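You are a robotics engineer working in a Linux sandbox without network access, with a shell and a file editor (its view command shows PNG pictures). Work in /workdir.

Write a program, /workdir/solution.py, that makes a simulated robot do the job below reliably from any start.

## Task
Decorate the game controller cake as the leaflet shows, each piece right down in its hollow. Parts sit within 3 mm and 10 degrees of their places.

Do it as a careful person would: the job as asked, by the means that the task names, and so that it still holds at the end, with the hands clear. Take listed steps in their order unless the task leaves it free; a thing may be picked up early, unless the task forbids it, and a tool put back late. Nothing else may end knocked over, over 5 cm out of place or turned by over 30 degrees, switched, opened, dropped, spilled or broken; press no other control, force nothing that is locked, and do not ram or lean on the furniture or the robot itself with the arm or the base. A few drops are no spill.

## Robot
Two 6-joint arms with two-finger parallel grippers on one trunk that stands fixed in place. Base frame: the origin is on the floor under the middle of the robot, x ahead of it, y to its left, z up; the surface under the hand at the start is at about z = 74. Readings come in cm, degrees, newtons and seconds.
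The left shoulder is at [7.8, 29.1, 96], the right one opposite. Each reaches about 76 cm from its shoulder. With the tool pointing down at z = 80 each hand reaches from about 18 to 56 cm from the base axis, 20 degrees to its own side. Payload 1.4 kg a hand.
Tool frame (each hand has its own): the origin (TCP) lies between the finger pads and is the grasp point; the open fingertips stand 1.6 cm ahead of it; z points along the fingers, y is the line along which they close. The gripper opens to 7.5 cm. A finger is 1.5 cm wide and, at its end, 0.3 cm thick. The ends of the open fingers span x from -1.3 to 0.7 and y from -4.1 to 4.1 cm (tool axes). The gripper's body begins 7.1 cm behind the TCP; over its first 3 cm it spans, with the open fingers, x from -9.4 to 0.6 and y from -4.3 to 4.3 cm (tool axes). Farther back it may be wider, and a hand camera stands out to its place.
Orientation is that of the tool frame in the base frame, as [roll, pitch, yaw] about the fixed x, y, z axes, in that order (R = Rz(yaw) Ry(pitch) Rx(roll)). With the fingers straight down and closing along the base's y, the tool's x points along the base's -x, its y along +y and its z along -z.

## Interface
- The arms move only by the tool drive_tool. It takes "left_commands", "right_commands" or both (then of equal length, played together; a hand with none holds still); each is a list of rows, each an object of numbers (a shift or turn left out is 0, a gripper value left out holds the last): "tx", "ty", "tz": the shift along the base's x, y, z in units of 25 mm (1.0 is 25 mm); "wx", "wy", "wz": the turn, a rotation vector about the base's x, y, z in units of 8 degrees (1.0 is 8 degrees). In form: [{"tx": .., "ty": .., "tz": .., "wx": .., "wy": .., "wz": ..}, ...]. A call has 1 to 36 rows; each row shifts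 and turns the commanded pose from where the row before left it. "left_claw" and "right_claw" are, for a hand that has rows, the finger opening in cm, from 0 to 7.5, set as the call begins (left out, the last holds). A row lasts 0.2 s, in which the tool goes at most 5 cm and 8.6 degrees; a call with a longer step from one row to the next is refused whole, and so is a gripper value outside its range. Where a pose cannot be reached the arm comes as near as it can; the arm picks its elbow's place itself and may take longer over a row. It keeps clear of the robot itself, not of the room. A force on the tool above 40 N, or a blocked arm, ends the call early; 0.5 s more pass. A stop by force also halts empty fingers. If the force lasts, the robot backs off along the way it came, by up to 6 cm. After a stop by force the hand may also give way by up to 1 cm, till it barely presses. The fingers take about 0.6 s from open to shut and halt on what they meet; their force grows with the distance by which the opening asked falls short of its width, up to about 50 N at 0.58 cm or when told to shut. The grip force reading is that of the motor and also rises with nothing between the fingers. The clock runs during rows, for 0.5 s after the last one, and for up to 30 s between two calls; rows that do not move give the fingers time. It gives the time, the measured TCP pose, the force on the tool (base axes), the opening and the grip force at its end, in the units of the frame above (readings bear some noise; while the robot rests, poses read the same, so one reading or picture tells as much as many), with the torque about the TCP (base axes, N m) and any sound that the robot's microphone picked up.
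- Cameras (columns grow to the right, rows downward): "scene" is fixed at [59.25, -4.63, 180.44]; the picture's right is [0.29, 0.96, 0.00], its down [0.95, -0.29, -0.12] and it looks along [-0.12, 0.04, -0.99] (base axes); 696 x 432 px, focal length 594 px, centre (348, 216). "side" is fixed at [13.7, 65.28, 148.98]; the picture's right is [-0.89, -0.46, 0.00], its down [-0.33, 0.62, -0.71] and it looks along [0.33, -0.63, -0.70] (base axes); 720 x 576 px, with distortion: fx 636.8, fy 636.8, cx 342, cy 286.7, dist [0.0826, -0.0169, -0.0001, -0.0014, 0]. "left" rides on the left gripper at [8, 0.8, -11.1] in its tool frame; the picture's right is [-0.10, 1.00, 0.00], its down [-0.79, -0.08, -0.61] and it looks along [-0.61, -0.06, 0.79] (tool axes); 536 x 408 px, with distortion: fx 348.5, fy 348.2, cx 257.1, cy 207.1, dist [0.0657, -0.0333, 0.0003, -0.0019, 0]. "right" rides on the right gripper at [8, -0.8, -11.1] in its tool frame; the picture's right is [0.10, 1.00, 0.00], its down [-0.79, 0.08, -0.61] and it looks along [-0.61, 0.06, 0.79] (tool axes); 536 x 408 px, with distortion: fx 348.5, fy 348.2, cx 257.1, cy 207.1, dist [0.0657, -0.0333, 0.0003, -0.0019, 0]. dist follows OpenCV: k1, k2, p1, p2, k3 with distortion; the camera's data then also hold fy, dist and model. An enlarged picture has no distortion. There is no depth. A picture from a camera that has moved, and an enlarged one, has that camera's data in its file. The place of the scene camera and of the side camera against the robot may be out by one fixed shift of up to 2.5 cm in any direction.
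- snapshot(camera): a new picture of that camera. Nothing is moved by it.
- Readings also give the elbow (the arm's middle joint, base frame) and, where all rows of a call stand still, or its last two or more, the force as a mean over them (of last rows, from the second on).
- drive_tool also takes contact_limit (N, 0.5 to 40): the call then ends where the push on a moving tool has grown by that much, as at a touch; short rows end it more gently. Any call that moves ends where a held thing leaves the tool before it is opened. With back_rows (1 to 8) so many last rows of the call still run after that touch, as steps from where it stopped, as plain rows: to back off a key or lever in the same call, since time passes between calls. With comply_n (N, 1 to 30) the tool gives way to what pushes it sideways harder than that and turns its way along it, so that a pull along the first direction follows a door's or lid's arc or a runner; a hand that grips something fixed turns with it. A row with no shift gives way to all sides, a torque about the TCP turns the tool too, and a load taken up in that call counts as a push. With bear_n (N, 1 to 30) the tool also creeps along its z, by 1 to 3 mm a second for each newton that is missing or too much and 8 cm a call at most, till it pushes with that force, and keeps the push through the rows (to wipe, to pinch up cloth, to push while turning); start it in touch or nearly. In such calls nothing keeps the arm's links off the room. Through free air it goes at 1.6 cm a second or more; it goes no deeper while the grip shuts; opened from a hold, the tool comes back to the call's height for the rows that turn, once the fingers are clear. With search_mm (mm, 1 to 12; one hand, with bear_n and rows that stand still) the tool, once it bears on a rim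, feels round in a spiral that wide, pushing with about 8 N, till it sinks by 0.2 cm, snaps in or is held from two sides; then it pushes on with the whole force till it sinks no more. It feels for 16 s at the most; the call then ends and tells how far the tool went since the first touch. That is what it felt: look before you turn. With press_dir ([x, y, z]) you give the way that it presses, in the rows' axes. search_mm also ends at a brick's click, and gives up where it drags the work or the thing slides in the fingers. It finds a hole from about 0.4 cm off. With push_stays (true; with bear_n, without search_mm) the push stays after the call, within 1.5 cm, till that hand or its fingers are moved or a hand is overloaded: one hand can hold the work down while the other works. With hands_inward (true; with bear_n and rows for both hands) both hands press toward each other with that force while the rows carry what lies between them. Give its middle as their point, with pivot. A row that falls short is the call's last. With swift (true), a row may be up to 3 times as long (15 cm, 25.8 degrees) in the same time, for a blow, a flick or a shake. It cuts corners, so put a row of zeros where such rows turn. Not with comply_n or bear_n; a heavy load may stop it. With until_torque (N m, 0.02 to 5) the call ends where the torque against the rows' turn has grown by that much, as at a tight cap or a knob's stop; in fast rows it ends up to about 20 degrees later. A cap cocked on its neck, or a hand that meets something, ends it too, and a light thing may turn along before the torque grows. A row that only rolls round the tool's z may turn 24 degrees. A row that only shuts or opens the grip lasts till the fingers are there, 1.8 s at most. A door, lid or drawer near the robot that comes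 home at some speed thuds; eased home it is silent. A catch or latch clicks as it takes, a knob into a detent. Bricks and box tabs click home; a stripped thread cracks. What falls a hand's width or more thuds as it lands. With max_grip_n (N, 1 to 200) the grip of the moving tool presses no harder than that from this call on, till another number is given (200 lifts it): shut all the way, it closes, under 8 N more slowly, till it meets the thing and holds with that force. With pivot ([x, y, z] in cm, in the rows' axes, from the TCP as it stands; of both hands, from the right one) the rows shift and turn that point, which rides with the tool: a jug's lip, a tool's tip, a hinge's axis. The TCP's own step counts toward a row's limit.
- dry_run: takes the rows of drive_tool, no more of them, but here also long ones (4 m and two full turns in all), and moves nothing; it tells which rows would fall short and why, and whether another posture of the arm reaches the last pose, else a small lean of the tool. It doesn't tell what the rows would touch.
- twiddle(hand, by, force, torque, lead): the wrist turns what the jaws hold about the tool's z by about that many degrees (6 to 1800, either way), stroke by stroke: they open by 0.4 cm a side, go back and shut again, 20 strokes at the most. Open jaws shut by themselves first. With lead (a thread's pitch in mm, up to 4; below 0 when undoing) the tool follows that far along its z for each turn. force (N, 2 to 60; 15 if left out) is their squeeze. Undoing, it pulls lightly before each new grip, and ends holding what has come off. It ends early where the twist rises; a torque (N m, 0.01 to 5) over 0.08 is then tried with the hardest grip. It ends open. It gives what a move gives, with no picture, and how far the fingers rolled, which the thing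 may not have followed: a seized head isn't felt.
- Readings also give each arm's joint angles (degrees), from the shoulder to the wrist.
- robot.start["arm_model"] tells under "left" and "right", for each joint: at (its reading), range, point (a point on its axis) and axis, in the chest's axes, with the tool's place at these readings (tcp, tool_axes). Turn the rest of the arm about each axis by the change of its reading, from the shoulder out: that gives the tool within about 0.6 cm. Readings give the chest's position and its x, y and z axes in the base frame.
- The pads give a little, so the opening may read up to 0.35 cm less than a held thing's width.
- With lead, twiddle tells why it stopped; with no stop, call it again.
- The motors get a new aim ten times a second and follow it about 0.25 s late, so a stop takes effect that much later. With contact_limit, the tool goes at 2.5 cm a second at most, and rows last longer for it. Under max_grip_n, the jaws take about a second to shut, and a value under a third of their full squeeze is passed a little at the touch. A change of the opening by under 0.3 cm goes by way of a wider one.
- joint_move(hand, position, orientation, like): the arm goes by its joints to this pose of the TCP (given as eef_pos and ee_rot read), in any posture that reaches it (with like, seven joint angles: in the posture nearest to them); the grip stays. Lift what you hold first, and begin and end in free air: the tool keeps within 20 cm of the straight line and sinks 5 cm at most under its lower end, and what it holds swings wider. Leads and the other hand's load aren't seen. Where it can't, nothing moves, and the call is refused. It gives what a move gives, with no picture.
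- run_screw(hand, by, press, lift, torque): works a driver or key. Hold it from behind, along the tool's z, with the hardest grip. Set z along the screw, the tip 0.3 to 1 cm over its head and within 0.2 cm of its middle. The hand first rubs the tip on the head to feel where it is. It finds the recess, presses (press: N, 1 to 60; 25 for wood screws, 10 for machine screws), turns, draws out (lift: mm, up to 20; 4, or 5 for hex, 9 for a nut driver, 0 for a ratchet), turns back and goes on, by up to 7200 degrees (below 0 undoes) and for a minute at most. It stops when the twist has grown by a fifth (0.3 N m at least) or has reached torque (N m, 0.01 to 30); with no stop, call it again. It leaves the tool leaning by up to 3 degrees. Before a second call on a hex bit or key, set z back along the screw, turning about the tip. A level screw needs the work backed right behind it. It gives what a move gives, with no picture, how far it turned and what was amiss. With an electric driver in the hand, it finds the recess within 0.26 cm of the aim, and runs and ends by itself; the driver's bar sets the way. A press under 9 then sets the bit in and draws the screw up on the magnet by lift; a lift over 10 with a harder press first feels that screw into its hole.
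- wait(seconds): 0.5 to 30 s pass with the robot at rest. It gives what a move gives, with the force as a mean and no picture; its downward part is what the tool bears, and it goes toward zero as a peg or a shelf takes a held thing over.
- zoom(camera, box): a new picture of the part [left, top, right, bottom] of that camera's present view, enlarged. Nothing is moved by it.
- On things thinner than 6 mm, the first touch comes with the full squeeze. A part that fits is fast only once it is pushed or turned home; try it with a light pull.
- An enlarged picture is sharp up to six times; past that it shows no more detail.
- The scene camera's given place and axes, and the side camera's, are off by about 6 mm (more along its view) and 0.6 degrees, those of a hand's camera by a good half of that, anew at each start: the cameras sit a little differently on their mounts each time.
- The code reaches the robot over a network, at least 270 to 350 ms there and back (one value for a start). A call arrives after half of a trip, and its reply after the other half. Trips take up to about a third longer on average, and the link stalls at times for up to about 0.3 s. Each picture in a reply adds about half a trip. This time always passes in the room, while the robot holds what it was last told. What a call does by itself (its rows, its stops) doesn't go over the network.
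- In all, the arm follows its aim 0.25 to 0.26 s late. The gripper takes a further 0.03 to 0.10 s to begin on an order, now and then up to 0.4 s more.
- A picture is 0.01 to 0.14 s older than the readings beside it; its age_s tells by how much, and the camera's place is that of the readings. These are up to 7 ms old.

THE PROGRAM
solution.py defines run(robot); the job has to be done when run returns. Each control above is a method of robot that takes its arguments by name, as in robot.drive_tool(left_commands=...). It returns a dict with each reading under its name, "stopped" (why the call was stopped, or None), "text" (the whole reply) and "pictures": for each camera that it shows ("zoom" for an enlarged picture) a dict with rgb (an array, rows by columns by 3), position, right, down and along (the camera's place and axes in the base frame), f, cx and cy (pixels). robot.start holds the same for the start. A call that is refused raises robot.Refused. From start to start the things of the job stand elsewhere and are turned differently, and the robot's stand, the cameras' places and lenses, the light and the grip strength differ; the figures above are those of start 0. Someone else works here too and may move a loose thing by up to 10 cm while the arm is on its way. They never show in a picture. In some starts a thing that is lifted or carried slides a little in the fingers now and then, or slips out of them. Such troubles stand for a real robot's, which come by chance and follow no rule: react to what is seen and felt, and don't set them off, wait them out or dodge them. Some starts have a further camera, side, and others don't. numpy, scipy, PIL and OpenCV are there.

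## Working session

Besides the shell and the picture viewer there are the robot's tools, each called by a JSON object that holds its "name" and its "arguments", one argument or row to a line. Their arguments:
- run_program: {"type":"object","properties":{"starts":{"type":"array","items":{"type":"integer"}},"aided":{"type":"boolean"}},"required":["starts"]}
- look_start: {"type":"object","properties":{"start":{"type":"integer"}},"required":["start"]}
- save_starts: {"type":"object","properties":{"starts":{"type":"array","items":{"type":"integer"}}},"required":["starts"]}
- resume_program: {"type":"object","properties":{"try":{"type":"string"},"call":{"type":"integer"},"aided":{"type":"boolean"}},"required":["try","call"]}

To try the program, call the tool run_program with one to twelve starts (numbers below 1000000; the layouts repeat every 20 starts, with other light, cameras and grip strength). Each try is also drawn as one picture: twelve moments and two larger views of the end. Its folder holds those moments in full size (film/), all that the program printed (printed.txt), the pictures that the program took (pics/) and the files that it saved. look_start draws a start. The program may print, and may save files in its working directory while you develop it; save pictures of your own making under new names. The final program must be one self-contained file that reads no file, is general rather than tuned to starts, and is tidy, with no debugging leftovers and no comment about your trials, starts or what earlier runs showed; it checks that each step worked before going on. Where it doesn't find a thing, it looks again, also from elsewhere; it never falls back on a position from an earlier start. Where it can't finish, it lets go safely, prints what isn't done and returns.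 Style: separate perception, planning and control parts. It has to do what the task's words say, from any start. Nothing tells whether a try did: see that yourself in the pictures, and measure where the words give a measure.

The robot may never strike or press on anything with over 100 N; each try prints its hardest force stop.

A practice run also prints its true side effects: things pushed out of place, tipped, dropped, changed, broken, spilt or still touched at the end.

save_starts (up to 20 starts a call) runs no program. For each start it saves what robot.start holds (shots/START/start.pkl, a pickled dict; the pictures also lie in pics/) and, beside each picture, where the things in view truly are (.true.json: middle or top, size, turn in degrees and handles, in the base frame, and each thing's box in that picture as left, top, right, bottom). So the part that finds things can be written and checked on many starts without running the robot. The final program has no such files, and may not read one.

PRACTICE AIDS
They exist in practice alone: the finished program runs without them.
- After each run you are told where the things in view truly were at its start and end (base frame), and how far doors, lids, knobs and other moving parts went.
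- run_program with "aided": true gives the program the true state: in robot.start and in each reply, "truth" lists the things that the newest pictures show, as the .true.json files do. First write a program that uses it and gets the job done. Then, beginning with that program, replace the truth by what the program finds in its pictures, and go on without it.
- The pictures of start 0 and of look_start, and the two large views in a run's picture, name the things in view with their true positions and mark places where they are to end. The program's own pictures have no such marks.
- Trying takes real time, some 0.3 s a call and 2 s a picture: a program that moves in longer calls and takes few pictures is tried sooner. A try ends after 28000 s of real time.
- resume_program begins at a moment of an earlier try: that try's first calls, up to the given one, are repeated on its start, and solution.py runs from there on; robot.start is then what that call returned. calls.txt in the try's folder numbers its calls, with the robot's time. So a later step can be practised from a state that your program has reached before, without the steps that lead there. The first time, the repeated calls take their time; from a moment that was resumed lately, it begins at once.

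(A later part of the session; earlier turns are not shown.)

```bash
cd /workdir; cat src/h_control.py; cat exp/devtail.py
```

```text
# =====================================================================================================================
# Control: driving one arm, its gripper and its camera.
# =====================================================================================================================


class Arm:
    """Drives an arm by its joint angles and makes up for the friction and the slack in its joints.

    A joint stays where it is while its aim is within a band about it, whose middle is off by a sag. So a move is
    aimed at the far edge of the band, and ends with the aim back in the middle. Both are learnt from move to move.
    """

    BAND = np.array([0.46, 0.35, 0.45, 0.7, 0.89, 0.91]) * DEG  # half widths without a load
    GROWTH = np.array([0, 0.025, 0.019, 0.06, 0, 0]) * DEG  # of these, for each cm that the hand is out from the joint
    SCATTER = np.array([0.12, 0.27, 0.35, 0.27, 0.1, 0.15]) * DEG  # of where a joint stops
    PLAY = np.array([0.17, 0.1, 0.1, 0.1, 0.1, 0.13]) * DEG
    GRIP_FORCE = 22

    def __init__(self, robot, side):
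        self.robot, self.side, self.other = robot, side, None
        self.body = Body(side, robot.start)
        self.kinematics = self.body.kinematics
        lens = robot.start["pictures"][side]
        self.picture_size, self.focal, self.centre = np.array(lens["rgb"].shape[1::-1]), lens["f"], (lens["cx"], lens["cy"])
        self.read = self.aim = self.kinematics.solve(read_pose(robot.start, side))
        self.adrift = True  # whether the aim that the robot holds is known only roughly
        self.slack, self.widening, self.sag = np.zeros((3, 6))
        self.opening = robot.start[side + "_gripper_width"]
        self.piece = self.grasp = self.hold = None  # what it holds, how, and the pose of that in the tool's frame
        self.home = self.stance(18, 5, 24, 5, 5)

    def stance(self, out, bearing, height, lean, heading):
        """Angles for a tool pose given about the arm's base: bearing and heading count outward, height from the table."""
        bearing, heading = np.sign(self.kinematics.base[1]) * np.array([bearing, heading]) * DEG
        position = self.kinematics.base * [1, 1, 0] + [out * np.cos(bearing), out * np.sin(bearing), TABLE_LEVEL + height]
        return self.kinematics.solve(pose(about(2, heading) @ about(1, -lean * DEG) @ Kinematics.DOWN, position))

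    @property
    def angles(self):
        return self.read - self.slack * self.body.slack()

    @property
    def tool(self):
        return self.body.tool(self.angles)

    def load_points(self):
        return carry(self.hold, self.piece.shape.points) if self.piece else np.zeros((0, 3))

    def parts(self, tool=None):
        """Convex parts of the arm, for leaving it out of the other camera's pictures."""
        tool, joints = self.tool if tool is None else tool, self.kinematics.joints(self.angles)
        ball = rounded_box(np.full(3, 2 * LINK_RADIUS), LINK_RADIUS)
        return ([carry(tool, part) for part in gripper_parts(self.opening) + [CAMERA_BOX]]
                + [np.r_[ball + start, ball + end] for start, end in zip(joints, joints[1:])])

    def band(self, angles):
        arms = carry(self.kinematics.forward(angles), [HAND_MIDDLE]) - self.kinematics.joints(angles)[:3]
        levers = np.abs(arms @ about(2, angles[0])[:, 0])
        return self.BAND + self.GROWTH * np.r_[0, levers, 0, 0] + self.widening

    def call(self, control, **arguments):
        try:
            return getattr(self.robot, control)(**arguments)
        except self.robot.Refused as refusal:
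            raise Setback(f"{control} was refused: {refusal}") from refusal

    def take_in(self, reply, aim):
        """Notes the reply to a move that was to end at this aim."""
        read = self.kinematics.solve(read_pose(reply, self.side))
        self.slack = np.clip(self.slack + (read - self.read) / self.PLAY, -1, 1)
        self.read, self.opening, self.aim = read, reply[self.side + "_gripper_width"], aim
        hindrance = reply["stopped"] or "out of reach" in reply["text"] and "it can go no farther"
        if hindrance:
            self.aim, self.adrift = self.kinematics.limited(self.read), True
        if self.piece and self.opening < self.grasp.widths[0] - 0.7:
            raise Setback(f"the {self.lose().name} slipped out of the fingers")
        if hindrance:
            raise Setback(f"the {self.side} arm was stopped: {hindrance}")

    def lose(self):
        """Takes the piece as no longer held, and as being somewhere near where it was. Returns it."""
        piece, self.piece = self.piece, None
        piece.pose, piece.sure = self.tool @ self.hold, False
        return piece

    def commands(self, aims):
        """The argument that has the robot go through these joint aims, a row for each."""
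        tools = self.kinematics.forward([self.aim, *aims])
        steps = [difference(to, start) / np.repeat([2.5, 8 * DEG], 3) for start, to in zip(tools, tools[1:])]
        return {self.side + "_commands": [dict(zip(("tx", "ty", "tz", "wx", "wy", "wz"), step.tolist())) for step in steps]}

    def drive(self, aims, **options):
        for first in range(0, len(aims), 36):
            batch = self.kinematics.limited(aims[first:first + 36])
            self.take_in(self.call("drive_tool", **self.commands(batch), **options), batch[-1])

    def can_follow(self, corners):
        """Whether the robot would let the arm go this way."""
        path = path_along(self.aim, corners, 4 * DEG)
        aims = self.kinematics.limited(path[:0:-(1 + len(path) // 36)][::-1])
        return "fall short" not in self.call("dry_run", **self.commands(aims))["text"]

    def rows_to(self, start, goal, step):
        """Aims from one aim to another, so that the tool goes at most `step` cm and twice as many degrees a row."""
        tools = self.kinematics.forward(np.linspace(start, goal, 9))
        moves = 8 * np.array([difference(to, at) for at, to in zip(tools, tools[1:])])
        size = max(np.linalg.norm(moves[:, :3], axis=1).max(), np.linalg.norm(moves[:, 3:], axis=1).max() / DEG / 2,
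                   np.abs(goal - start).max() / DEG / 2)
        return list(np.linspace(start, goal, int(size / step) + 2)[1:])

    def follow(self, corners, step, pause=0, free=True):
        """Moves the joints straight from corner to corner, with so many rows of rest at each.

        The bands are learnt only from a move that is meant to be free of any touch.
        """
        aims, at, ways = [self.aim], self.angles, np.zeros(6)
        for corner in corners:
            turned = (np.abs(corner - at) > 0.005 * DEG) & (np.sign(corner - at) != ways)
            ways = np.where(turned, np.sign(corner - at), ways)
            if turned.any():
                aims += self.rows_to(aims[-1], at - self.sag + ways * self.band(at) * np.where(turned, 0.8, 1), 3.5)
            aims += self.rows_to(aims[-1], corner - self.sag + ways * self.band(corner), step)
            aims, at = aims + [aims[-1]] * pause, corner
        self.drive(aims[1:] + [aims[-1]] * (2 - pause) + self.rows_to(aims[-1], at - self.sag, 3.5))
        if free and not self.adrift and self.kinematics.room(at) > 1.5 * DEG:
            lesson = np.clip(self.angles - at, -0.8 * DEG, 0.8 * DEG)
            self.sag = np.clip(self.sag + 0.2 * lesson * (ways != 0), -1.5 * DEG, 1.5 * DEG)
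            self.widening = np.clip(self.widening - 0.08 * lesson * ways, -0.3 * DEG, 0.6 * DEG)

    def swing(self, corners):
        """A long move through free air, after which the robot is told its aim anew if that is in doubt."""
        self.follow(corners, 3.0 if self.piece else 3.8, 1)
        if self.adrift or np.abs(self.angles - corners[-1]).max() > 3 * DEG:
            tool = self.kinematics.forward(self.aim)
            turned = Rotation.from_matrix(tool[:3, :3]).as_euler("xyz", degrees=True)
            with suppress(self.robot.Refused):
                self.take_in(self.robot.joint_move(hand=self.side, position=tool[:3, 3].tolist(), orientation=turned.tolist(),
                                                   like=self.kinematics.to_readings(self.aim).tolist()), self.aim)
                self.adrift = False
                self.follow(corners[-1:], 1.5)

    def slide(self, tool, step=1.2, free=True):
        """Takes the tool straight to a pose."""
        move = difference(tool, self.tool)
        parts = np.linspace(0, 1, int(np.linalg.norm(move[:3]) / 1.5) + 2)[1:]
        corners = self.body.angles(np.array([nudged(self.tool, part * move) for part in parts]))
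        if self.kinematics.room(corners).min() < -1.5 * DEG:
            raise Setback("the place is out of reach")
        self.follow(corners, step, free=free)

    def correction(self, goal, frame, tolerances, loose=()):
        """The joint steps that best bring a frame that rides on the tool to the goal.

        Only those joints are used whose moving is worth their scatter; that of the loose joints doesn't count.
        """
        now, free = self.tool @ frame, np.isin(np.arange(6), loose)
        miss = difference(goal, now) / tolerances
        slopes = np.array([difference(self.body.tool(self.angles + 1e-3 * way) @ frame, now) for way in np.eye(6)]).T
        slopes, options = slopes / 1e-3 / tolerances[:, None], []
        for chosen in itertools.product((False, True), repeat=6):
            used = np.array(chosen) | free
            step = used * np.linalg.lstsq(np.r_[slopes * used, np.eye(6) / (15 * DEG)], np.r_[miss, np.zeros(6)], rcond=None)[0]
            scatter = np.sum((slopes * (used & ~free) * self.SCATTER / 2) ** 2)
            options.append((np.sum((slopes @ step - miss) ** 2) + scatter + 0.7 * np.any(used & ~free), step))
        return min(options, key=lambda option: option[0])[1]

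    def trim(self, tool, tolerances):
        """Brings the tool to within tolerances of a pose nearby."""
        for _ in range(2):
            step = self.correction(tool, np.eye(4), tolerances)
            if step.any():
                self.follow([self.angles + 0.85 * step], 1.0, free=False)

    def lever(self):
        """How far the tool sinks for each radian of the shoulder."""
        return np.linalg.norm(self.tool[:2, 3] - self.kinematics.base[:2])

    def line_up(self, goal, frame, tolerances):
        """Brings a frame that rides on the tool to where a dip lowers it onto the goal. Returns the number of moves."""
        for count in range(7):
            step = self.correction(goal, frame, tolerances, [SHOULDER])
            height = step[SHOULDER] * self.lever()
            step[SHOULDER] = 0 if 0.6 * HOVER < height < 1.6 * HOVER else (height - HOVER) / self.lever()
            if not step.any():
                break
            self.follow([self.angles + (1 if abs(step).max() > 1.5 * DEG else 0.85) * step], 1.0, free=height > 0.4 * HOVER)
        return count

    def dip(self, depth):
        """Lowers the tool, or lifts it, by the shoulder alone, which keeps it on a known arc."""
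        self.follow([self.angles + depth / self.lever() * np.eye(6)[SHOULDER]], 0.25, free=False)

    def ease(self):
        """Stops pressing."""
        self.drive(self.rows_to(self.aim, self.angles - self.sag, 1.0))

    def spread(self, opening):
        """Sets the fingers so far apart."""
        self.piece = None
        self.drive([self.aim] * 3, **{self.side + "_claw": float(min(opening, OPEN))})

    def shut(self):
        self.drive([self.aim] * 6, **{self.side + "_claw": 0.0}, max_grip_n=self.GRIP_FORCE)

    def look(self, point=None, span=None):
        """A whole view, or one that is enlarged about a point so that it is `span` cm high there."""
        size, pixel, zoom = self.picture_size, self.picture_size / 2, 1.0
        if point is not None:
            inner = carry(inverse(self.tool @ self.body.mount), [point])[0]
            pixel, zoom = inner[:2] / inner[2] * self.focal + self.centre, np.clip(size[1] * inner[2] / self.focal / span, 1, 6)
        half = size / 2 / zoom
        middle = np.clip(pixel, half, size - half)
        picture = self.call("zoom", camera=self.side, box=np.r_[middle - half, middle + half].tolist())["pictures"]["zoom"]
        return View(picture, self.body, np.r_[self.read, self.slack], self.opening, self.other.parts())

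# ---------------- dev instrumentation ----------------
import pickle, time, traceback, functools, sys
np.set_printoptions(precision=2,suppress=True,linewidth=200)
SIM=[0]; EVENTS=[]; COUNT=[0]; MOVES=[]; JOB=[None]; T0=time.time(); CALLS=[0]; LAST=[None]; TRUTH={}; LOG=open('log.txt','w')
def snap_scene(sc): return dict(cake=sc.cake.copy(),pieces=[(p.name,p.pose.copy(),p.sure) for p in sc.pieces],filled={HOLLOWS.index(h):sc.pieces.index(p) for h,p in sc.filled.items()})
def vinfo(v): return dict(n=v.n,pose=v.pose.copy(),tool=v.tool.copy(),focal=v.focal,centre=v.centre,opening=v.opening,tint=v.tint,other=v.other_arm,posture=v.posture,side=v.side)
def sinfo(s): return dict(view=vinfo(s.view),hidden=np.packbits(s.hidden),doubt=s.doubt,depth_doubt=s.depth_doubt,floor=s.floor)
_print=print
def P(*a): _print(f'[{COUNT[0]}|{CALLS[0]}]',*a,file=LOG,flush=True)
def print(*a):
    P('!!!',*a); ex=sys.exc_info()[1]
    if ex is not None and not isinstance(ex,Setback): traceback.print_exc(file=LOG); _print('EXC',end=' ')
    _print(f'[{COUNT[0]}]',*[str(x)[:90] for x in a],flush=True)
def wrap(owner,name,after=None,before=None):
    f=getattr(owner,name) if owner else globals()[name]
    def g(*a,**k):
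        c=before(*a,**k) if before else None
        r=f(*a,**k)
        if after: after(r,c,*a,**k)
        return r
    setattr(owner,name,g) if owner else globals().__setitem__(name,g)
def caller(n=3): return sys._getframe(n).f_code.co_name
def a_call(r,c,arm,control,**k):
    if control=='dry_run':
        if 'fall short' in r['text']: P('DRY',arm.side,r['text'][:200])
        return
    CALLS[0]+=1; LAST[0]=r; SIM[0]=r.get('time',SIM[0])
    if 'out of reach' in r['text']: P('SHORT',[l for l in r['text'].split('\n') if 'out of reach' in l])
    if r.get('stopped'): P('STOPPED',r['stopped'])
    for l in r['text'].split('\n'):
        if 'sound' in l.lower() or 'thud' in l.lower(): P('SOUND',l[:150])
    if r.get('truth') and control=='zoom': TRUTH[COUNT[0]+1]=r['truth']
wrap(Arm,'call',a_call)
wrap(Arm,'swing',lambda r,c,arm,corners:P('resync',arm.side,not arm.adrift) if c else None,lambda arm,corners:arm.adrift)
def a_look(v,c,arm,*a,**k): COUNT[0]+=1; v.n=COUNT[0]; v.side=arm.side; EVENTS.append(('look',vinfo(v)))
wrap(Arm,'look',a_look)
wrap(Arm,'follow',lambda r,c,arm,corners,*a,**k: MOVES.append(dict(side=arm.side,start=c[0],corners=np.array(corners),end=arm.angles,sag=c[1],band=arm.band(corners[-1])-arm.widening+c[2],adrift=arm.adrift,n=COUNT[0],by=caller(),force=LAST[0].get(arm.side+'_wrist_force'))),lambda arm,*a,**k:(arm.angles,arm.sag.copy(),arm.widening.copy()))
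def dsc(f): return f"{f.place[:3,3]} tilt {angle_between(f.place[:3,2],EZ)/DEG:.0f} s{np.round(f.supports,2)}"
DOME=[]
wrap(None,'dome_evidence',lambda r,c,*a:DOME.append(r))
def a_loc(r,c,scene,thing,views,near,reach):
    f,clear=r
    P('locate',thing.name,dsc(f),'clear' if clear else 'UNCLEAR','el',[int(np.arcsin(-unit(near-v.pose[:3,3])[2])/DEG) for v in views],np.round(DOME,1) if DOME else ''); EVENTS.append(('locate',dict(name=thing.name,views=[vinfo(v) for v in views],near=near,reach=reach,place=f.place,scene=snap_scene(scene),index=scene.pieces.index(thing) if thing in scene.pieces else None)))
wrap(None,'locate',a_loc,lambda *a:DOME.clear())
def domes(thing,f,sights): return np.round([dome_evidence(s,shifted(f.place,d)) for s,d in zip(sights,f.drifts)],1) if thing.shape is BUTTON else ''
def a_refit(f,c,thing,start,sights,firm,reach,axis):
    d=difference(f.place,start); P(' ',caller(),d[:3],np.round(d[3:]/DEG,1),'s',np.round(f.supports,2),f.seen,domes(thing,f,sights)); EVENTS.append(('refit',dict(name=thing.name,start=start,sights=[sinfo(s) for s in sights],firm=firm,reach=reach,axis=axis,place=f.place,drifts=f.drifts,by=caller())))
wrap(None,'refit',a_refit)
FC=[]
def a_fc(r,c,view,start,hidden,firm,reach,seated=()):
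    if caller()=='set_right': FC.append((r[0],hidden))
wrap(None,'fit_cake',a_fc)
def a_anchor(v,c,an,view):
    EVENTS.append(('anchor',dict(raw=c[0],view=vinfo(view),move=c[1],doubt=c[2],after=an.move,hidden=np.packbits(FC[0][1]),scene=snap_scene(an.scene))))
    cake=an.scene.cake; d=difference(an.move@cake,c[1]@cake)[:3]
    if FC[0][0].support<.7 or FC[0][0].seen<40 or an.doubt>.01 or VERBOSE: P('    rims',view.side,d,' '.join(f'{f.support:.2f}/{f.seen}' for f,_ in FC),'doubt %.2f'%an.doubt)
wrap(Anchor,'set_right',a_anchor,lambda an,view:(FC.clear(),(vinfo(view),an.move.copy(),an.doubt))[1])
def a_meas(cake,c,job,arm,hollow,anchors):
    R=inverse(cake)@arm.tool@arm.hold; P('    over seat',R[:3,3]-hollow.seat()[:3,3],'tilt %.1f'%(np.arccos(min(1,abs(R[2,2])))/DEG),'yaw %.1f'%(wrapped(4*np.arctan2(R[1,0],R[0,0]))/4/DEG))
wrap(Decorator,'measure',a_meas)
def resid(arm,goal,frame,tol,loose=(SHOULDER,)):
    q=arm.angles+(arm.correction(goal,frame,tol,loose)*np.eye(6)[SHOULDER] if loose else 0); return difference(goal,arm.body.tool(q)@frame)[:3]
RIM=[None]
wrap(Arm,'trim',lambda r,c,arm,tool,tol:P('    trim',c,'->',difference(tool,arm.tool)[:3]),lambda arm,tool,tol:difference(tool,arm.tool)[:3])
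wrap(Arm,'line_up',lambda r,c,arm,goal,frame,tol:(P('    line_up',c,'->',resid(arm,goal,frame,tol),r),RIM.__setitem__(0,(shifted(goal,.1*EZ),frame))),resid)
wrap(Arm,'dip',lambda r,c,arm,depth:P('  dip %.2f'%depth,'sunk',difference(RIM[0][0],arm.tool@RIM[0][1])[:3],'F',LAST[0].get(arm.side+'_wrist_force')))
wrap(Decorator,'try_entering',lambda r,c,job,arm,*a:P('  ENTERED' if r else '  MISSED',difference(RIM[0][0],arm.tool@RIM[0][1])[:3]))
wrap(Arm,'slide',lambda r,c,arm,tool,*a,**k:P('  pressed',difference(tool,arm.tool)[:3]) if caller()=='put_down' and a else None)
wrap(Arm,'shut',lambda r,c,arm:P('  shut',arm.side,arm.opening,'lean %.0f'%(np.arcsin(-arm.tool[2,0])/DEG),'tips %.2f'%JOB[0].tips(arm)))
Decorator.tips=lambda job,arm:(lambda p:(p[:,2]-job.scene.ground()[cells(p)]).min())(carry(arm.tool,gripper_points(arm.opening,4)))
wrap(Handling,'choose_destination',lambda r,c,h,arm,m:P('dest',r[1][:3,3],'tilt %.0f'%(angle_between(r[1][:3,2],EZ)/DEG),'IN' if r[2] else 'LAYOVER','bend %.0f'%((r[0][2]-arm.kinematics.crank)/DEG),'lean %.0f'%(np.arcsin(-arm.body.tool(r[0])[2,0])/DEG)))
_ft=fit_thing
def fit_thing(thing,start,sights,firm,reach=.4,prior=None,drifts=None):
    f=_ft(thing,start,sights,firm,reach,prior,drifts)
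    if sys._getframe(1).f_code.co_name=='seated_pose':
        d=difference(f.place,start); P('seated?',thing.name,d[:3],np.round(d[3:]/DEG,1),np.round(f.supports,2),f.seen,domes(thing,f,sights)); EVENTS.append(('refit',dict(name=thing.name,start=start,sights=[sinfo(s) for s in sights],firm=firm,reach=reach,axis=EZ,place=f.place,drifts=f.drifts,by='seated')))
    return f
wrap(Decorator,'__init__',lambda r,c,job,robot:JOB.__setitem__(0,job))
def b_fill(job,h):
    if h not in job.scene.filled: P('=====',h.piece,'t %.0f cpu %.0f sim %.0f'%(time.time()-T0,time.process_time(),SIM[0])); dump()
wrap(Decorator,'fill',None,b_fill)
wrap(Lookout,'search',lambda r,c,job,name,near,looks:P('search ->',r and r.pose[:3,3]),lambda job,name,near,looks:P('SEARCH',name,near))
wrap(Lookout,'follow_cake',lambda r,c,job:P('FOLLOW CAKE',difference(job.scene.cake,c)),lambda job:job.scene.cake.copy())
wrap(Lookout,'face',lambda r,c,job,arm,*a:None if r else P('NO VIEW',arm.side))
wrap(Body,'fit_mount',lambda r,c,body,view:P('mount %.2f'%r))
def a_survey(views,c,job):
    sc=job.scene; P('cake',sc.cake[:3,3],'%.1f'%np.degrees(np.arctan2(sc.cake[1,0],sc.cake[0,0])),len(sc.boards),len(sc.holders))
    EVENTS.append(('scene',dict(cake=sc.cake,boards=[b.pose for b in sc.boards],holders=[b.pose for b in sc.holders],open=np.packbits(sc.open),bounds=np.float16(sc.bounds-sc.table),views=[vinfo(v) for v in views],
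      bodies={a.side:(a.body.mount,a.body.tint,a.body.errors) for a in job.arms})))
wrap(Lookout,'survey',a_survey)
def dump():
    st={k:(v if k!='pictures' else {c:{a:b for a,b in p.items() if a!='rgb'} for c,p in v.items()}) for k,v in JOB[0].arms[0].robot.start.items()}
    pickle.dump(dict(events=EVENTS,moves=MOVES,start=st,truth=TRUTH),open('ev.pkl','wb'))
_run=run
def run(robot):
    cv2.setNumThreads(1)
    try: _run(robot)
    except Exception: traceback.print_exc(file=sys.stdout); traceback.print_exc(file=LOG)
    finally:
        P('end t %.0f cpu %.0f'%(time.time()-T0,time.process_time())); dump(); LOG.close()
```

```bash
cd /workdir; cat src/i_job.py
```

```text
# =====================================================================================================================
# The job: looking round, then picking, regrasping and setting in piece by piece, with a check after each step.
# =====================================================================================================================

# Poses of each hand for a look round, and for another: distance and bearing from its base, height, lean and heading.
SURVEYS = (((25, 8, 25, 5, 8), (33, 4, 29, 15, 4), (37, -32, 28, 15, -15), (29, -42, 25, 5, -15)),
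           ((42, -10, 30, 30, -10), (42, -30, 30, 30, -30), (22, -20, 26, 0, -20)))
ENTERED = 0.28  # how far under the rim a piece has to be for being in its hollow
MISHAPS = (Setback, ValueError, cv2.error)  # a fit to a bad picture may fail in its arithmetic


class Lookout:
    """Moves the arms about and keeps the scene up to date with their cameras."""

    def __init__(self, robot):
        self.arms = left, right = Arm(robot, "left"), Arm(robot, "right")
        left.other, right.other = right, left
        self.scene = None

    def rise(self, arm, planner):
        path = planner.ascent(arm, arm.angles)
        if len(path) > 1:
            arm.follow(path[:0:-3][::-1], 1.2)

    def way(self, arm, goals, planner):
        """Corners of a way that is clear and that the robot allows, to the first goal that has one; None if none has."""
        ways = (corners for goal in goals for corners in itertools.islice(planner.routes(arm, goal), 6))
        return next(filter(arm.can_follow, ways), None)

    def travel(self, arm, goals, planner):
        """Takes the arm to the first of the goals that it can get to, if need be by parking the other. Tells whether it did."""
        self.rise(arm, planner)
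        corners = self.way(arm, goals, planner)
        if corners is None and not arm.other.piece:
            self.park(arm.other)
            corners = self.way(arm, goals, planner)
        if corners is not None:
            arm.swing(corners)
        return corners is not None

    def park(self, arm):
        if np.abs(arm.angles - arm.home).max() > 3 * DEG:
            planner = Planner(self.scene, arm.piece)
            self.rise(arm, planner)
            corners = self.way(arm, [arm.home], planner)
            arm.swing([arm.kinematics.limited(raised(arm.angles, 10)), arm.home] if corners is None else corners)

    def make_room(self, arm, angles, gap):
        """Parks the other arm if it is idle and would be nearer than this to the arm at these angles."""
        if not arm.other.piece and gap_between(balls(arm.body, angles), balls(arm.other.body, arm.other.angles)) < gap:
            self.park(arm.other)

    def face(self, arm, planner, target, radius, cost, others=None):
        """Brings an empty hand's camera to a good place for seeing the target. Tells whether it did.

        `others` are the angles that the other arm is going to have, if it is at work.
        """
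        if arm.opening < 7:
            self.rise(arm, planner)
            arm.spread(OPEN)
        goals = planner.viewpoints(arm, target, radius, cost, arm.other.home if others is None else others)
        if not len(goals):
            return False
        self.make_room(arm, goals[0], 12)
        return np.abs(goals[0] - arm.angles).max() < 2 * DEG or self.travel(arm, goals[:6], planner)

    def peer(self, planner, target, radius, cost, span, far=False):
        """A view of the target by the nearer, or the farther, of the empty hands that can get to one."""
        for arm in sorted(self.arms, key=lambda arm: np.linalg.norm(target - arm.kinematics.base), reverse=far):
            if not arm.piece and self.face(arm, planner, target, radius, cost):
                return arm.look(target, span)
        raise Setback("neither hand can get a view")

    def survey(self):
        """Looks over the table with both hands, and calibrates them on the cake. Returns the views."""
        views = []
        for arm in self.arms:
            arm.spread(OPEN)
            arm.swing([arm.home])
        for stances in SURVEYS:
            views += [view for arm in self.arms for view in self.look_round(arm, stances)]
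            cake = self.calibrate(views, None)
            if cake is not None:
                break
        else:
            raise Setback("the cake is not to be seen")
        self.scene = Scene(cake, views)
        planner = Planner(self.scene)
        for arm in self.arms:
            toward = unit((cake[:3, 3] - arm.kinematics.base) * [1, 1, 0])
            for heading, elevation in ((-65, 35), (-25, 62), (0, 30), (25, 55), (65, 35)):
                direction = about(2, heading * DEG) @ toward - np.tan(elevation * DEG) * EZ
                if self.face(arm, planner, cake[:3, 3], 3, looking_along(direction, 30)):
                    views.append(arm.look(cake[:3, 3], 27))
            self.park(arm)
        self.scene = Scene(self.calibrate(views, cake), views)
        return views

    def look_round(self, arm, stances):
        """Views from these stances. The camera is set right by the table's colour and the own fingers on the way."""
        views = []
        for stance in stances:
            arm.swing([arm.stance(*stance)])
            views.append(arm.look())
            if arm.body.mount is arm.body.given_mount:
                arm.body.tint = views[-1].wood_tint()
                arm.body.fit_mount(arm.look(carry(arm.tool, [-EX])[0], 8.5))
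        arm.swing([arm.home])
        return views

    def calibrate(self, views, cake):
        """Calibrates the arms on the cake, which is near the given pose if there is one. Returns its pose, if known."""
        bodies = [arm.body for arm in self.arms]
        for _ in range(3 if cake is None else 2):
            for view in views:
                view.update()
            found = [find_cake(view, TABLE_LEVEL + CAKE_HEIGHT, view.covered) if cake is None else
                     fit_cake(view, cake, view.covered, firmness(1, 1.5 * DEG), 2) for view in views]
            found = [(view, fit, information) for view, (fit, information) in zip(views, found) if fit.support > 0.55 and fit.seen > 60]
            if not found:
                break
            best = max((fit for _, fit, _ in found), key=lambda fit: fit.support ** 2 * fit.seen)
            cake = calibrate(bodies, [(view, inverse(view.pose) @ fit.place, information) for view, fit, information in found],
                             best.place if cake is None else cake)
        for view in views:
            view.update()
        return cake

    def follow_cake(self):
        """Finds the cake anew, and takes what sits in it along."""
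        scene = self.scene
        for arm in self.arms:
            self.park(arm)
        for far in (False, True):
            view = self.peer(Planner(scene), scene.cake[:3, 3], 4, looking_along(EX - 2 * EZ, 38), 40, far)
            fit, _ = find_cake(view, scene.cake[2, 3], view.covered)
            if fit.support > 0.4 and fit.seen > 60:
                move = difference(fit.place, scene.cake) * [1, 1, 0, 0, 0, 1]
                cake = nudged(scene.cake, move) if np.any(np.abs(move) > spreads(0.6, 1.5 * DEG)) else scene.cake
                for piece in scene.filled.values():
                    piece.pose = cake @ inverse(scene.cake) @ piece.pose
                scene.cake = cake
                return

    def examine(self, piece):
        """Looks closely, from up to four sides, at where a piece is thought to be. Tells whether it is there."""
        scene, shape, offset = self.scene, piece.shape, abs(piece.shape.parts[0][:, 2].mean())
        near = np.minimum(piece.pose[:3, 3], [np.inf, np.inf, scene.ground()[cells(piece.pose[:3, 3])] + shape.size[2] / 2 + offset])
        piece.pose, piece.sure = pose(piece.pose[:3, :3], near), False
        planner, views, seen, axis = Planner(scene, piece), [], {}, EZ
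        for elevation in (60, 25, 45, 45):
            cost = looking_down(elevation, [near - view.pose[:3, 3] for view in views], axis=axis)
            views.append(self.peer(planner, near, shape.radius, cost, 2 * shape.radius + 4 * offset + (3.5 if views else 6.5)))
            pixel = scene.pick_out(views[-1], piece.name, near, 2 + shape.radius)
            if pixel is not None:
                seen[views[-1]] = pixel
                near = meeting_point(seen, seen.values(), near)
            if 2 * len(seen) < len(views):
                break
            if len(views) > 1:
                fit, clear = locate(scene, piece, views, near, 1 + offset)
                support = sorted(fit.supports)[-2]
                piece.pose, piece.sure, axis = fit.place, support > 0.45, fit.place[:3, 2] if shape is BUTTON else EZ
                if clear and support > 0.62:
                    break
        return piece.sure

    def take_stock(self, views):
        """Finds the pieces that the views show, and looks at each closely; then searches for those that are missing."""
        scene, wanted = self.scene, [hollow.piece for hollow in HOLLOWS]
        likely = {name: [place for place, _ in scene.candidates(views, name)] for name in PIECES}
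        for name, places in likely.items():
            scene.pieces += [Thing(name, *PIECES[name], pose(position=place)) for place in places[:max(1, wanted.count(name))]]
        missing = []
        for piece in sorted(scene.pieces, key=lambda piece: -piece.pose[1, 3]):
            if not self.confirm(piece):
                missing.append(piece)
        for piece in missing:
            self.search(piece.name, piece.pose[:3, 3], 12 if piece.name in wanted else 2)

    def confirm(self, piece):
        """Tells whether a close look finds the piece, and strikes it from the scene if not."""
        try:
            self.examine(piece)
        except MISHAPS as mishap:
            print(f"{piece.name}: {mishap}")
        if not piece.sure:
            self.scene.pieces.remove(piece)
        return piece.sure

    def search(self, name, near, looks):
        """Looks round for a piece, first near a place and then wherever it hasn't looked yet. Returns it, if found."""
        scene, tried = self.scene, []
        reach = np.min([np.linalg.norm(PLAN - arm.kinematics.base[:2], axis=-1) for arm in self.arms], 0)
        unseen = np.float32(scene.open & (reach < 68) & (PLAN[..., 0] > 20))
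        unseen *= 0.05 + np.exp(-(np.linalg.norm(PLAN - near[:2], axis=-1) / 12) ** 2)
        for number in range(looks):
            ground = scene.ground()
            index = np.unravel_index(np.argmax(blurred(unseen, 3 / CELL) * scene.open), unseen.shape)
            target = np.r_[PLAN[index], ground[index] + 1]
            unseen *= np.where(np.linalg.norm(PLAN - target[:2], axis=-1) < 5, 0.3, 1)
            try:
                view = self.peer(Planner(scene), target, 1, looking_along(-EZ, 32), 30, number % 3 == 2)
            except Setback:
                continue
            unseen *= np.where(scene.overlooked(view), 0.03, 1)
            for place, _ in sorted(scene.spot(view, name), key=lambda spot: -spot[1])[:3]:
                if all(np.linalg.norm(place - other) > 2 for other in tried[-6:]):
                    tried.append(place)
                    scene.pieces.append(Thing(name, *PIECES[name], pose(position=place)))
                    if self.confirm(scene.pieces[-1]):
                        return scene.pieces[-1]
        return None


class Decorator(Lookout):
    """Takes the pieces to their hollows."""

    def __init__(self, robot):
        super().__init__(robot)
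        self.tried, self.misfits = [], 0  # stances used for the present hollow; insertions tried with the present hold

    def spare(self, hollow):
        """A piece for the hollow, seen closely; None if none is to be found."""
        seat = (self.scene.cake @ hollow.seat())[:3, 3]
        loose = [piece for piece in self.scene.pieces if piece.name == hollow.piece and piece not in self.scene.filled.values()]
        loose.sort(key=lambda piece: (piece.sure, np.linalg.norm(piece.pose[:3, 3] - seat)))
        if loose and (loose[0].sure or self.confirm(loose[0])):
            return loose[0]
        return self.search(hollow.piece, loose[0].pose[:3, 3] if loose else seat, 14) or (loose[1:] or [None])[0]

    def approach(self, arm, angles, planner):
        """Takes the arm to where it can come straight down to these angles."""
        self.tried.append((arm, angles))
        self.make_room(arm, angles, ARM_GAP + 3)
        if not self.travel(arm, planner.ascent(arm, angles)[-1:], planner):
            raise Setback(f"there is no clear way for the {arm.side} arm")

    def pick(self, handling):
        """Picks up the piece. Returns the arm that holds it."""
        piece, choice = handling.piece, handling.choose_grasp()
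        piece.sure = False
        if not choice:
            raise Setback(f"there is no way to grasp the {piece.name}")
        arm, angles, grasp = choice
        tool, width = arm.body.tool(angles), grasp.widths[0]
        self.rise(arm, handling)
        arm.spread(width + 2 * PICK_GAP)
        self.approach(arm, angles, handling)
        for part in (0.4, 0):
            tool = self.aim_at(arm, piece, tool)
            arm.slide(shifted(tool, part * (arm.tool[2, 3] - tool[2, 3]) * EZ), free=part > 0)
        if np.linalg.norm(difference(tool, arm.tool)[:3]) > 0.7:
            raise Setback(f"the fingers are held up beside the {piece.name}")
        arm.trim(tool, spreads(0.1, 2.5 * DEG))
        hold = gripped(piece.shape, inverse(arm.tool) @ piece.pose)
        arm.shut()
        if not width - 0.5 < arm.opening < width + 0.3:
            arm.spread(width + 2 * PICK_GAP)
            raise Setback(f"the fingers missed the {piece.name}")
        arm.piece, arm.grasp, arm.hold, self.misfits = piece, grasp, hold, 0
        self.rise(arm, handling)
        self.check_hold(arm)
        return arm

    def aim_at(self, arm, piece, tool):
        """Looks at a piece that is about to be grasped. Returns the tool's pose for that, as it now needs to be."""
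        scene, middle = self.scene, piece.pose[:3, 3]
        view = arm.look(middle, 2 * piece.shape.radius + 4)
        sight = scene.sight(view, piece, scene.ground()[cells(middle)])
        fit = refit(piece, piece.pose, [sight], firmness([0.3, 0.3, 0.1], np.array([1, 1, 3]) * DEG), 1.0, EZ)
        if fit.seen < 0.3 * len(silhouette(view, piece.shape, piece.pose)[0]):
            return tool
        move = difference(fit.place, piece.pose)
        if fit.support < 0.45 or np.linalg.norm(move[:3]) > 1.0 or np.linalg.norm(move[3:]) > 10 * DEG:
            raise Setback(f"the {piece.name} is no longer where it was")
        tool = shifted(tool, move[:3]) if piece.shape.round else fit.place @ inverse(piece.pose) @ tool
        piece.pose = fit.place
        return tool

    def check_hold(self, arm):
        """Looks how the piece sits in the fingers."""
        view = arm.look((arm.tool @ arm.hold)[:3, 3], 2 * arm.piece.shape.radius + 2.5)
        firm = firmness([0.25, 0.08, 0.25], np.array([1.5, 5, 1.5]) * DEG, view.tool[:3, :3])
        fit = refit(arm.piece, view.tool @ arm.hold, [Sight(view, view.covered)], firm, 1.0, view.tool[:3, 1])
        if fit.support > 0.5:
            arm.hold = inverse(view.tool) @ fit.place

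    def put_down(self, arm, handling, angles, place):
        """Leaves the held piece on the table, to be grasped anew."""
        piece, tool = arm.piece, arm.body.tool(angles)
        self.approach(arm, angles, handling)
        self.check_hold(arm)
        lowest = np.r_[carry(tool, arm.load_points()), carry(tool, gripper_points(arm.opening, 4)) - 0.2 * EZ][:, 2].min()
        tool = shifted(tool, (place[2, 3] - piece.shape.drop(place[:3, :3]) - lowest) * EZ)
        arm.slide(shifted(tool, 1.5 * EZ))
        arm.slide(shifted(tool, -0.3 * EZ), 0.4, False)
        arm.ease()
        piece.pose = pose(nearest_rest(piece.shape, place[:3, :3])[0], (arm.tool @ arm.hold)[:3, 3])
        arm.spread(arm.opening + 2 * PICK_GAP + 0.1)
        self.rise(arm, handling)

    def measure(self, arm, hollow, anchors):
        """Sees with both cameras where the held piece is over the cake. Returns the cake's pose as the arm should take it."""
        scene, piece, views = self.scene, arm.piece, []
        target = carry(scene.cake, [(*hollow.place, piece.shape.size[2] / 2)])[0]
        for each in (arm, arm.other):
            piece.pose = anchors[arm].move @ arm.tool @ arm.hold
            views.append(anchors[each].set_right(each.look(target, 9 + piece.shape.size[2])))
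        if all(anchor.doubt > 0.1 for anchor in anchors.values()):
            self.follow_cake()
            raise Setback("the cake's hollows are not where they were")
        own, start = views[0], views[0].tool @ arm.hold
        covers = [own.gripper, views[1].mask(arm.parts(own.tool), 0.2)]
        sights = [Sight(view, cover | scene.hidden(view, start[:3, 3], scene.cake[2, 3], piece, False), anchors[each].doubt, 0.3)
                  for view, cover, each in zip(views, covers, (arm, arm.other))]
        fit = refit(piece, start, sights, firmness(0.4, np.array([1.5, 4, 1.5]) * DEG, own.tool[:3, :3]), 1.0, own.tool[:3, 1])
        if max(fit.supports) < 0.55:
            self.check_hold(arm)
            raise Setback(f"the {piece.name} doesn't show clearly in the fingers")
        arm.hold = inverse(own.tool) @ shifted(fit.place, fit.drifts[0])
        anchors[arm].move = fit.place @ inverse(arm.tool @ arm.hold)
        return inverse(anchors[arm].move) @ scene.cake

    def insert(self, arm, handling, angles, place):
        """Sets the held piece into its hollow while the other hand's camera watches, and lets go of it."""
        scene, hollow, piece, planned = self.scene, handling.hollow, arm.piece, arm.body.tool(angles)
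        seat = pose((inverse(scene.cake) @ place)[:3, :3], hollow.seat()[:3, 3])
        target, anchors = carry(scene.cake, [(*hollow.place, 0.4)])[0], {each: Anchor(scene) for each in self.arms}
        self.misfits += 1
        self.approach(arm, angles, handling)
        self.face(arm.other, handling, target, 0.8, looking_down(32, [target - (planned @ arm.body.mount)[:3, 3]], 75), angles)
        inward = unit((arm.kinematics.base - target) * [1, 1, 0])
        offsets = [0.02 * inward] + [0.08 * about(2, (2 * self.misfits + turns) * 140 * DEG) @ inward for turns in (-2, -1)]
        if not any(self.try_entering(arm, hollow, seat, anchors, planned, offset) for offset in offsets):
            raise Setback(f"the {piece.name} won't go into its hollow")
        piece.pose = scene.cake @ seat
        arm.spread(arm.opening + 2 * RELEASE_GAP + 0.1)
        arm.slide(shifted(arm.tool, 1.5 * EZ), 0.5, False)
        self.rise(arm, handling)
        views = [(anchor.set_right(each.look(piece.pose[:3, 3], 9 + piece.shape.size[2])), anchor.doubt) for each, anchor in anchors.items()]
        seated = seated_pose(scene, piece, hollow, views)
        if seated is None:
            raise Setback(f"the {piece.name} doesn't seem to sit right")
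        piece.pose, piece.sure, scene.filled[hollow] = seated, True, piece

    def try_entering(self, arm, hollow, seat, anchors, planned, offset):
        """Lines the held piece up over its hollow and lowers it. Tells whether it went in; lifts it again if not."""
        shape = arm.piece.shape
        foot = pose(position=-shape.size[2] / 2 * seat[2, :3])
        tolerances = spreads([0.04, 0.04, 0.08], np.array([1.5, 1.5, 10 if shape.round else 2.6 / shape.radius]) * DEG)
        for look in range(4):
            cake = self.measure(arm, hollow, anchors)
            rim, frame = cake @ shifted(seat, hollow.depth * EZ) @ foot, arm.hold @ foot
            tool = rim @ inverse(frame)
            room = carry(inverse(cake) @ tool, gripper_points(arm.opening, 4))[:, 2].min()
            if room < min(hollow.depth, 1) - 0.22 or np.linalg.norm(difference(tool, planned)[3:]) > 10 * DEG:
                raise Setback(f"the {arm.piece.name} sits otherwise in the fingers than was planned for")
            start = arm.tool
            moves = arm.line_up(shifted(rim, offset - 0.1 * EZ), frame, tolerances)
            if moves <= look and np.linalg.norm(difference(arm.tool, start)[:3]) < 0.8:
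                break

        def sunk():
            return difference(rim, arm.tool @ frame)[2]

        arm.dip(min(0.7, room) - sunk())
        for _ in range(2):
            if 0.12 < sunk() < min(hollow.depth, room) - 0.2:
                arm.slide(shifted(arm.tool, (sunk() - min(hollow.depth + 0.15, room)) * EZ), 0.25, False)
        arm.ease()
        if sunk() > max(ENTERED, 0.4 * hollow.depth):
            return True
        arm.dip(-HOVER - sunk())
        return False

    def advance(self, hollow):
        """Takes a piece one move nearer to the hollow. Tells whether there is a piece to go on with."""
        for arm in self.arms:
            if arm.piece:
                arm.ease()
            if arm.adrift and not arm.other.piece:
                self.park(arm.other)
        arm = next((arm for arm in self.arms if arm.piece), None)
        piece = arm.piece if arm else self.spare(hollow)
        if piece is None:
            return False
        if not arm and lies_at(piece.shape, piece.pose, self.scene.cake @ hollow.seat(), 0.35):
            self.scene.filled[hollow] = piece
            return True
        handling = Handling(self.scene, self.arms, piece, hollow, self.tried)
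        arm = arm or self.pick(handling)
        angles, place, final = handling.choose_destination(arm, self.misfits < 3)
        (self.insert if final else self.put_down)(arm, handling, angles, place)
        return True

    def fill(self, hollow):
        """Works at a hollow till its piece sits in it, or till too much has gone wrong."""
        self.tried = []
        for _ in range(16):
            try:
                if hollow in self.scene.filled or not self.advance(hollow):
                    break
            except MISHAPS as mishap:
                print(f"{hollow.piece}: {mishap}")
        self.let_go(hollow)

    def let_go(self, hollow):
        """Puts down whatever is still held."""
        for arm in self.arms * 3:
            try:
                if arm.piece:
                    handling = Handling(self.scene, self.arms, arm.piece, hollow, self.tried)
                    self.put_down(arm, handling, *handling.refuge(arm))
            except MISHAPS as mishap:
                print(f"{hollow.piece}: {mishap}")

    def inspect(self):
        """Looks at the whole cake with each hand. A hollow whose piece doesn't show right down in it counts as empty again."""
        scene, middle, views = self.scene, self.scene.cake[:3, 3], []
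        for arm in self.arms:
            if self.face(arm, Planner(scene), middle, 4, looking_along(unit(middle - arm.kinematics.base) - 0.7 * EZ, 34)):
                anchor = Anchor(scene)
                views.append((anchor.set_right(arm.look(middle, 24)), anchor.doubt))
            self.park(arm)
        for hollow, piece in list(scene.filled.items()):
            if views and seated_pose(scene, piece, hollow, views) is None:
                scene.filled.pop(hollow).sure = False

    def decorate(self):
        """Takes the leaflet's steps in their order, and within a step the hollows that are farther away first."""
        for _ in range(3):
            for step in STEPS:
                for hollow in sorted(step, key=lambda hollow: -(self.scene.cake @ hollow.seat())[0, 3]):
                    self.fill(hollow)
                if not all(hollow in self.scene.filled for hollow in step):
                    break
            else:
                self.inspect()
            if len(self.scene.filled) == len(HOLLOWS):
                return


def run(robot):
    job = Decorator(robot)
    try:
        job.take_stock(job.survey())
        job.decorate()
        for arm in job.arms:
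            job.park(arm)
    except MISHAPS as mishap:
        print(f"Stopping: {mishap}")
    undone = [hollow.piece for hollow in HOLLOWS if job.scene is None or hollow not in job.scene.filled]
    print("Not in place: " + ", ".join(undone) if undone else "All pieces are in place.")
```

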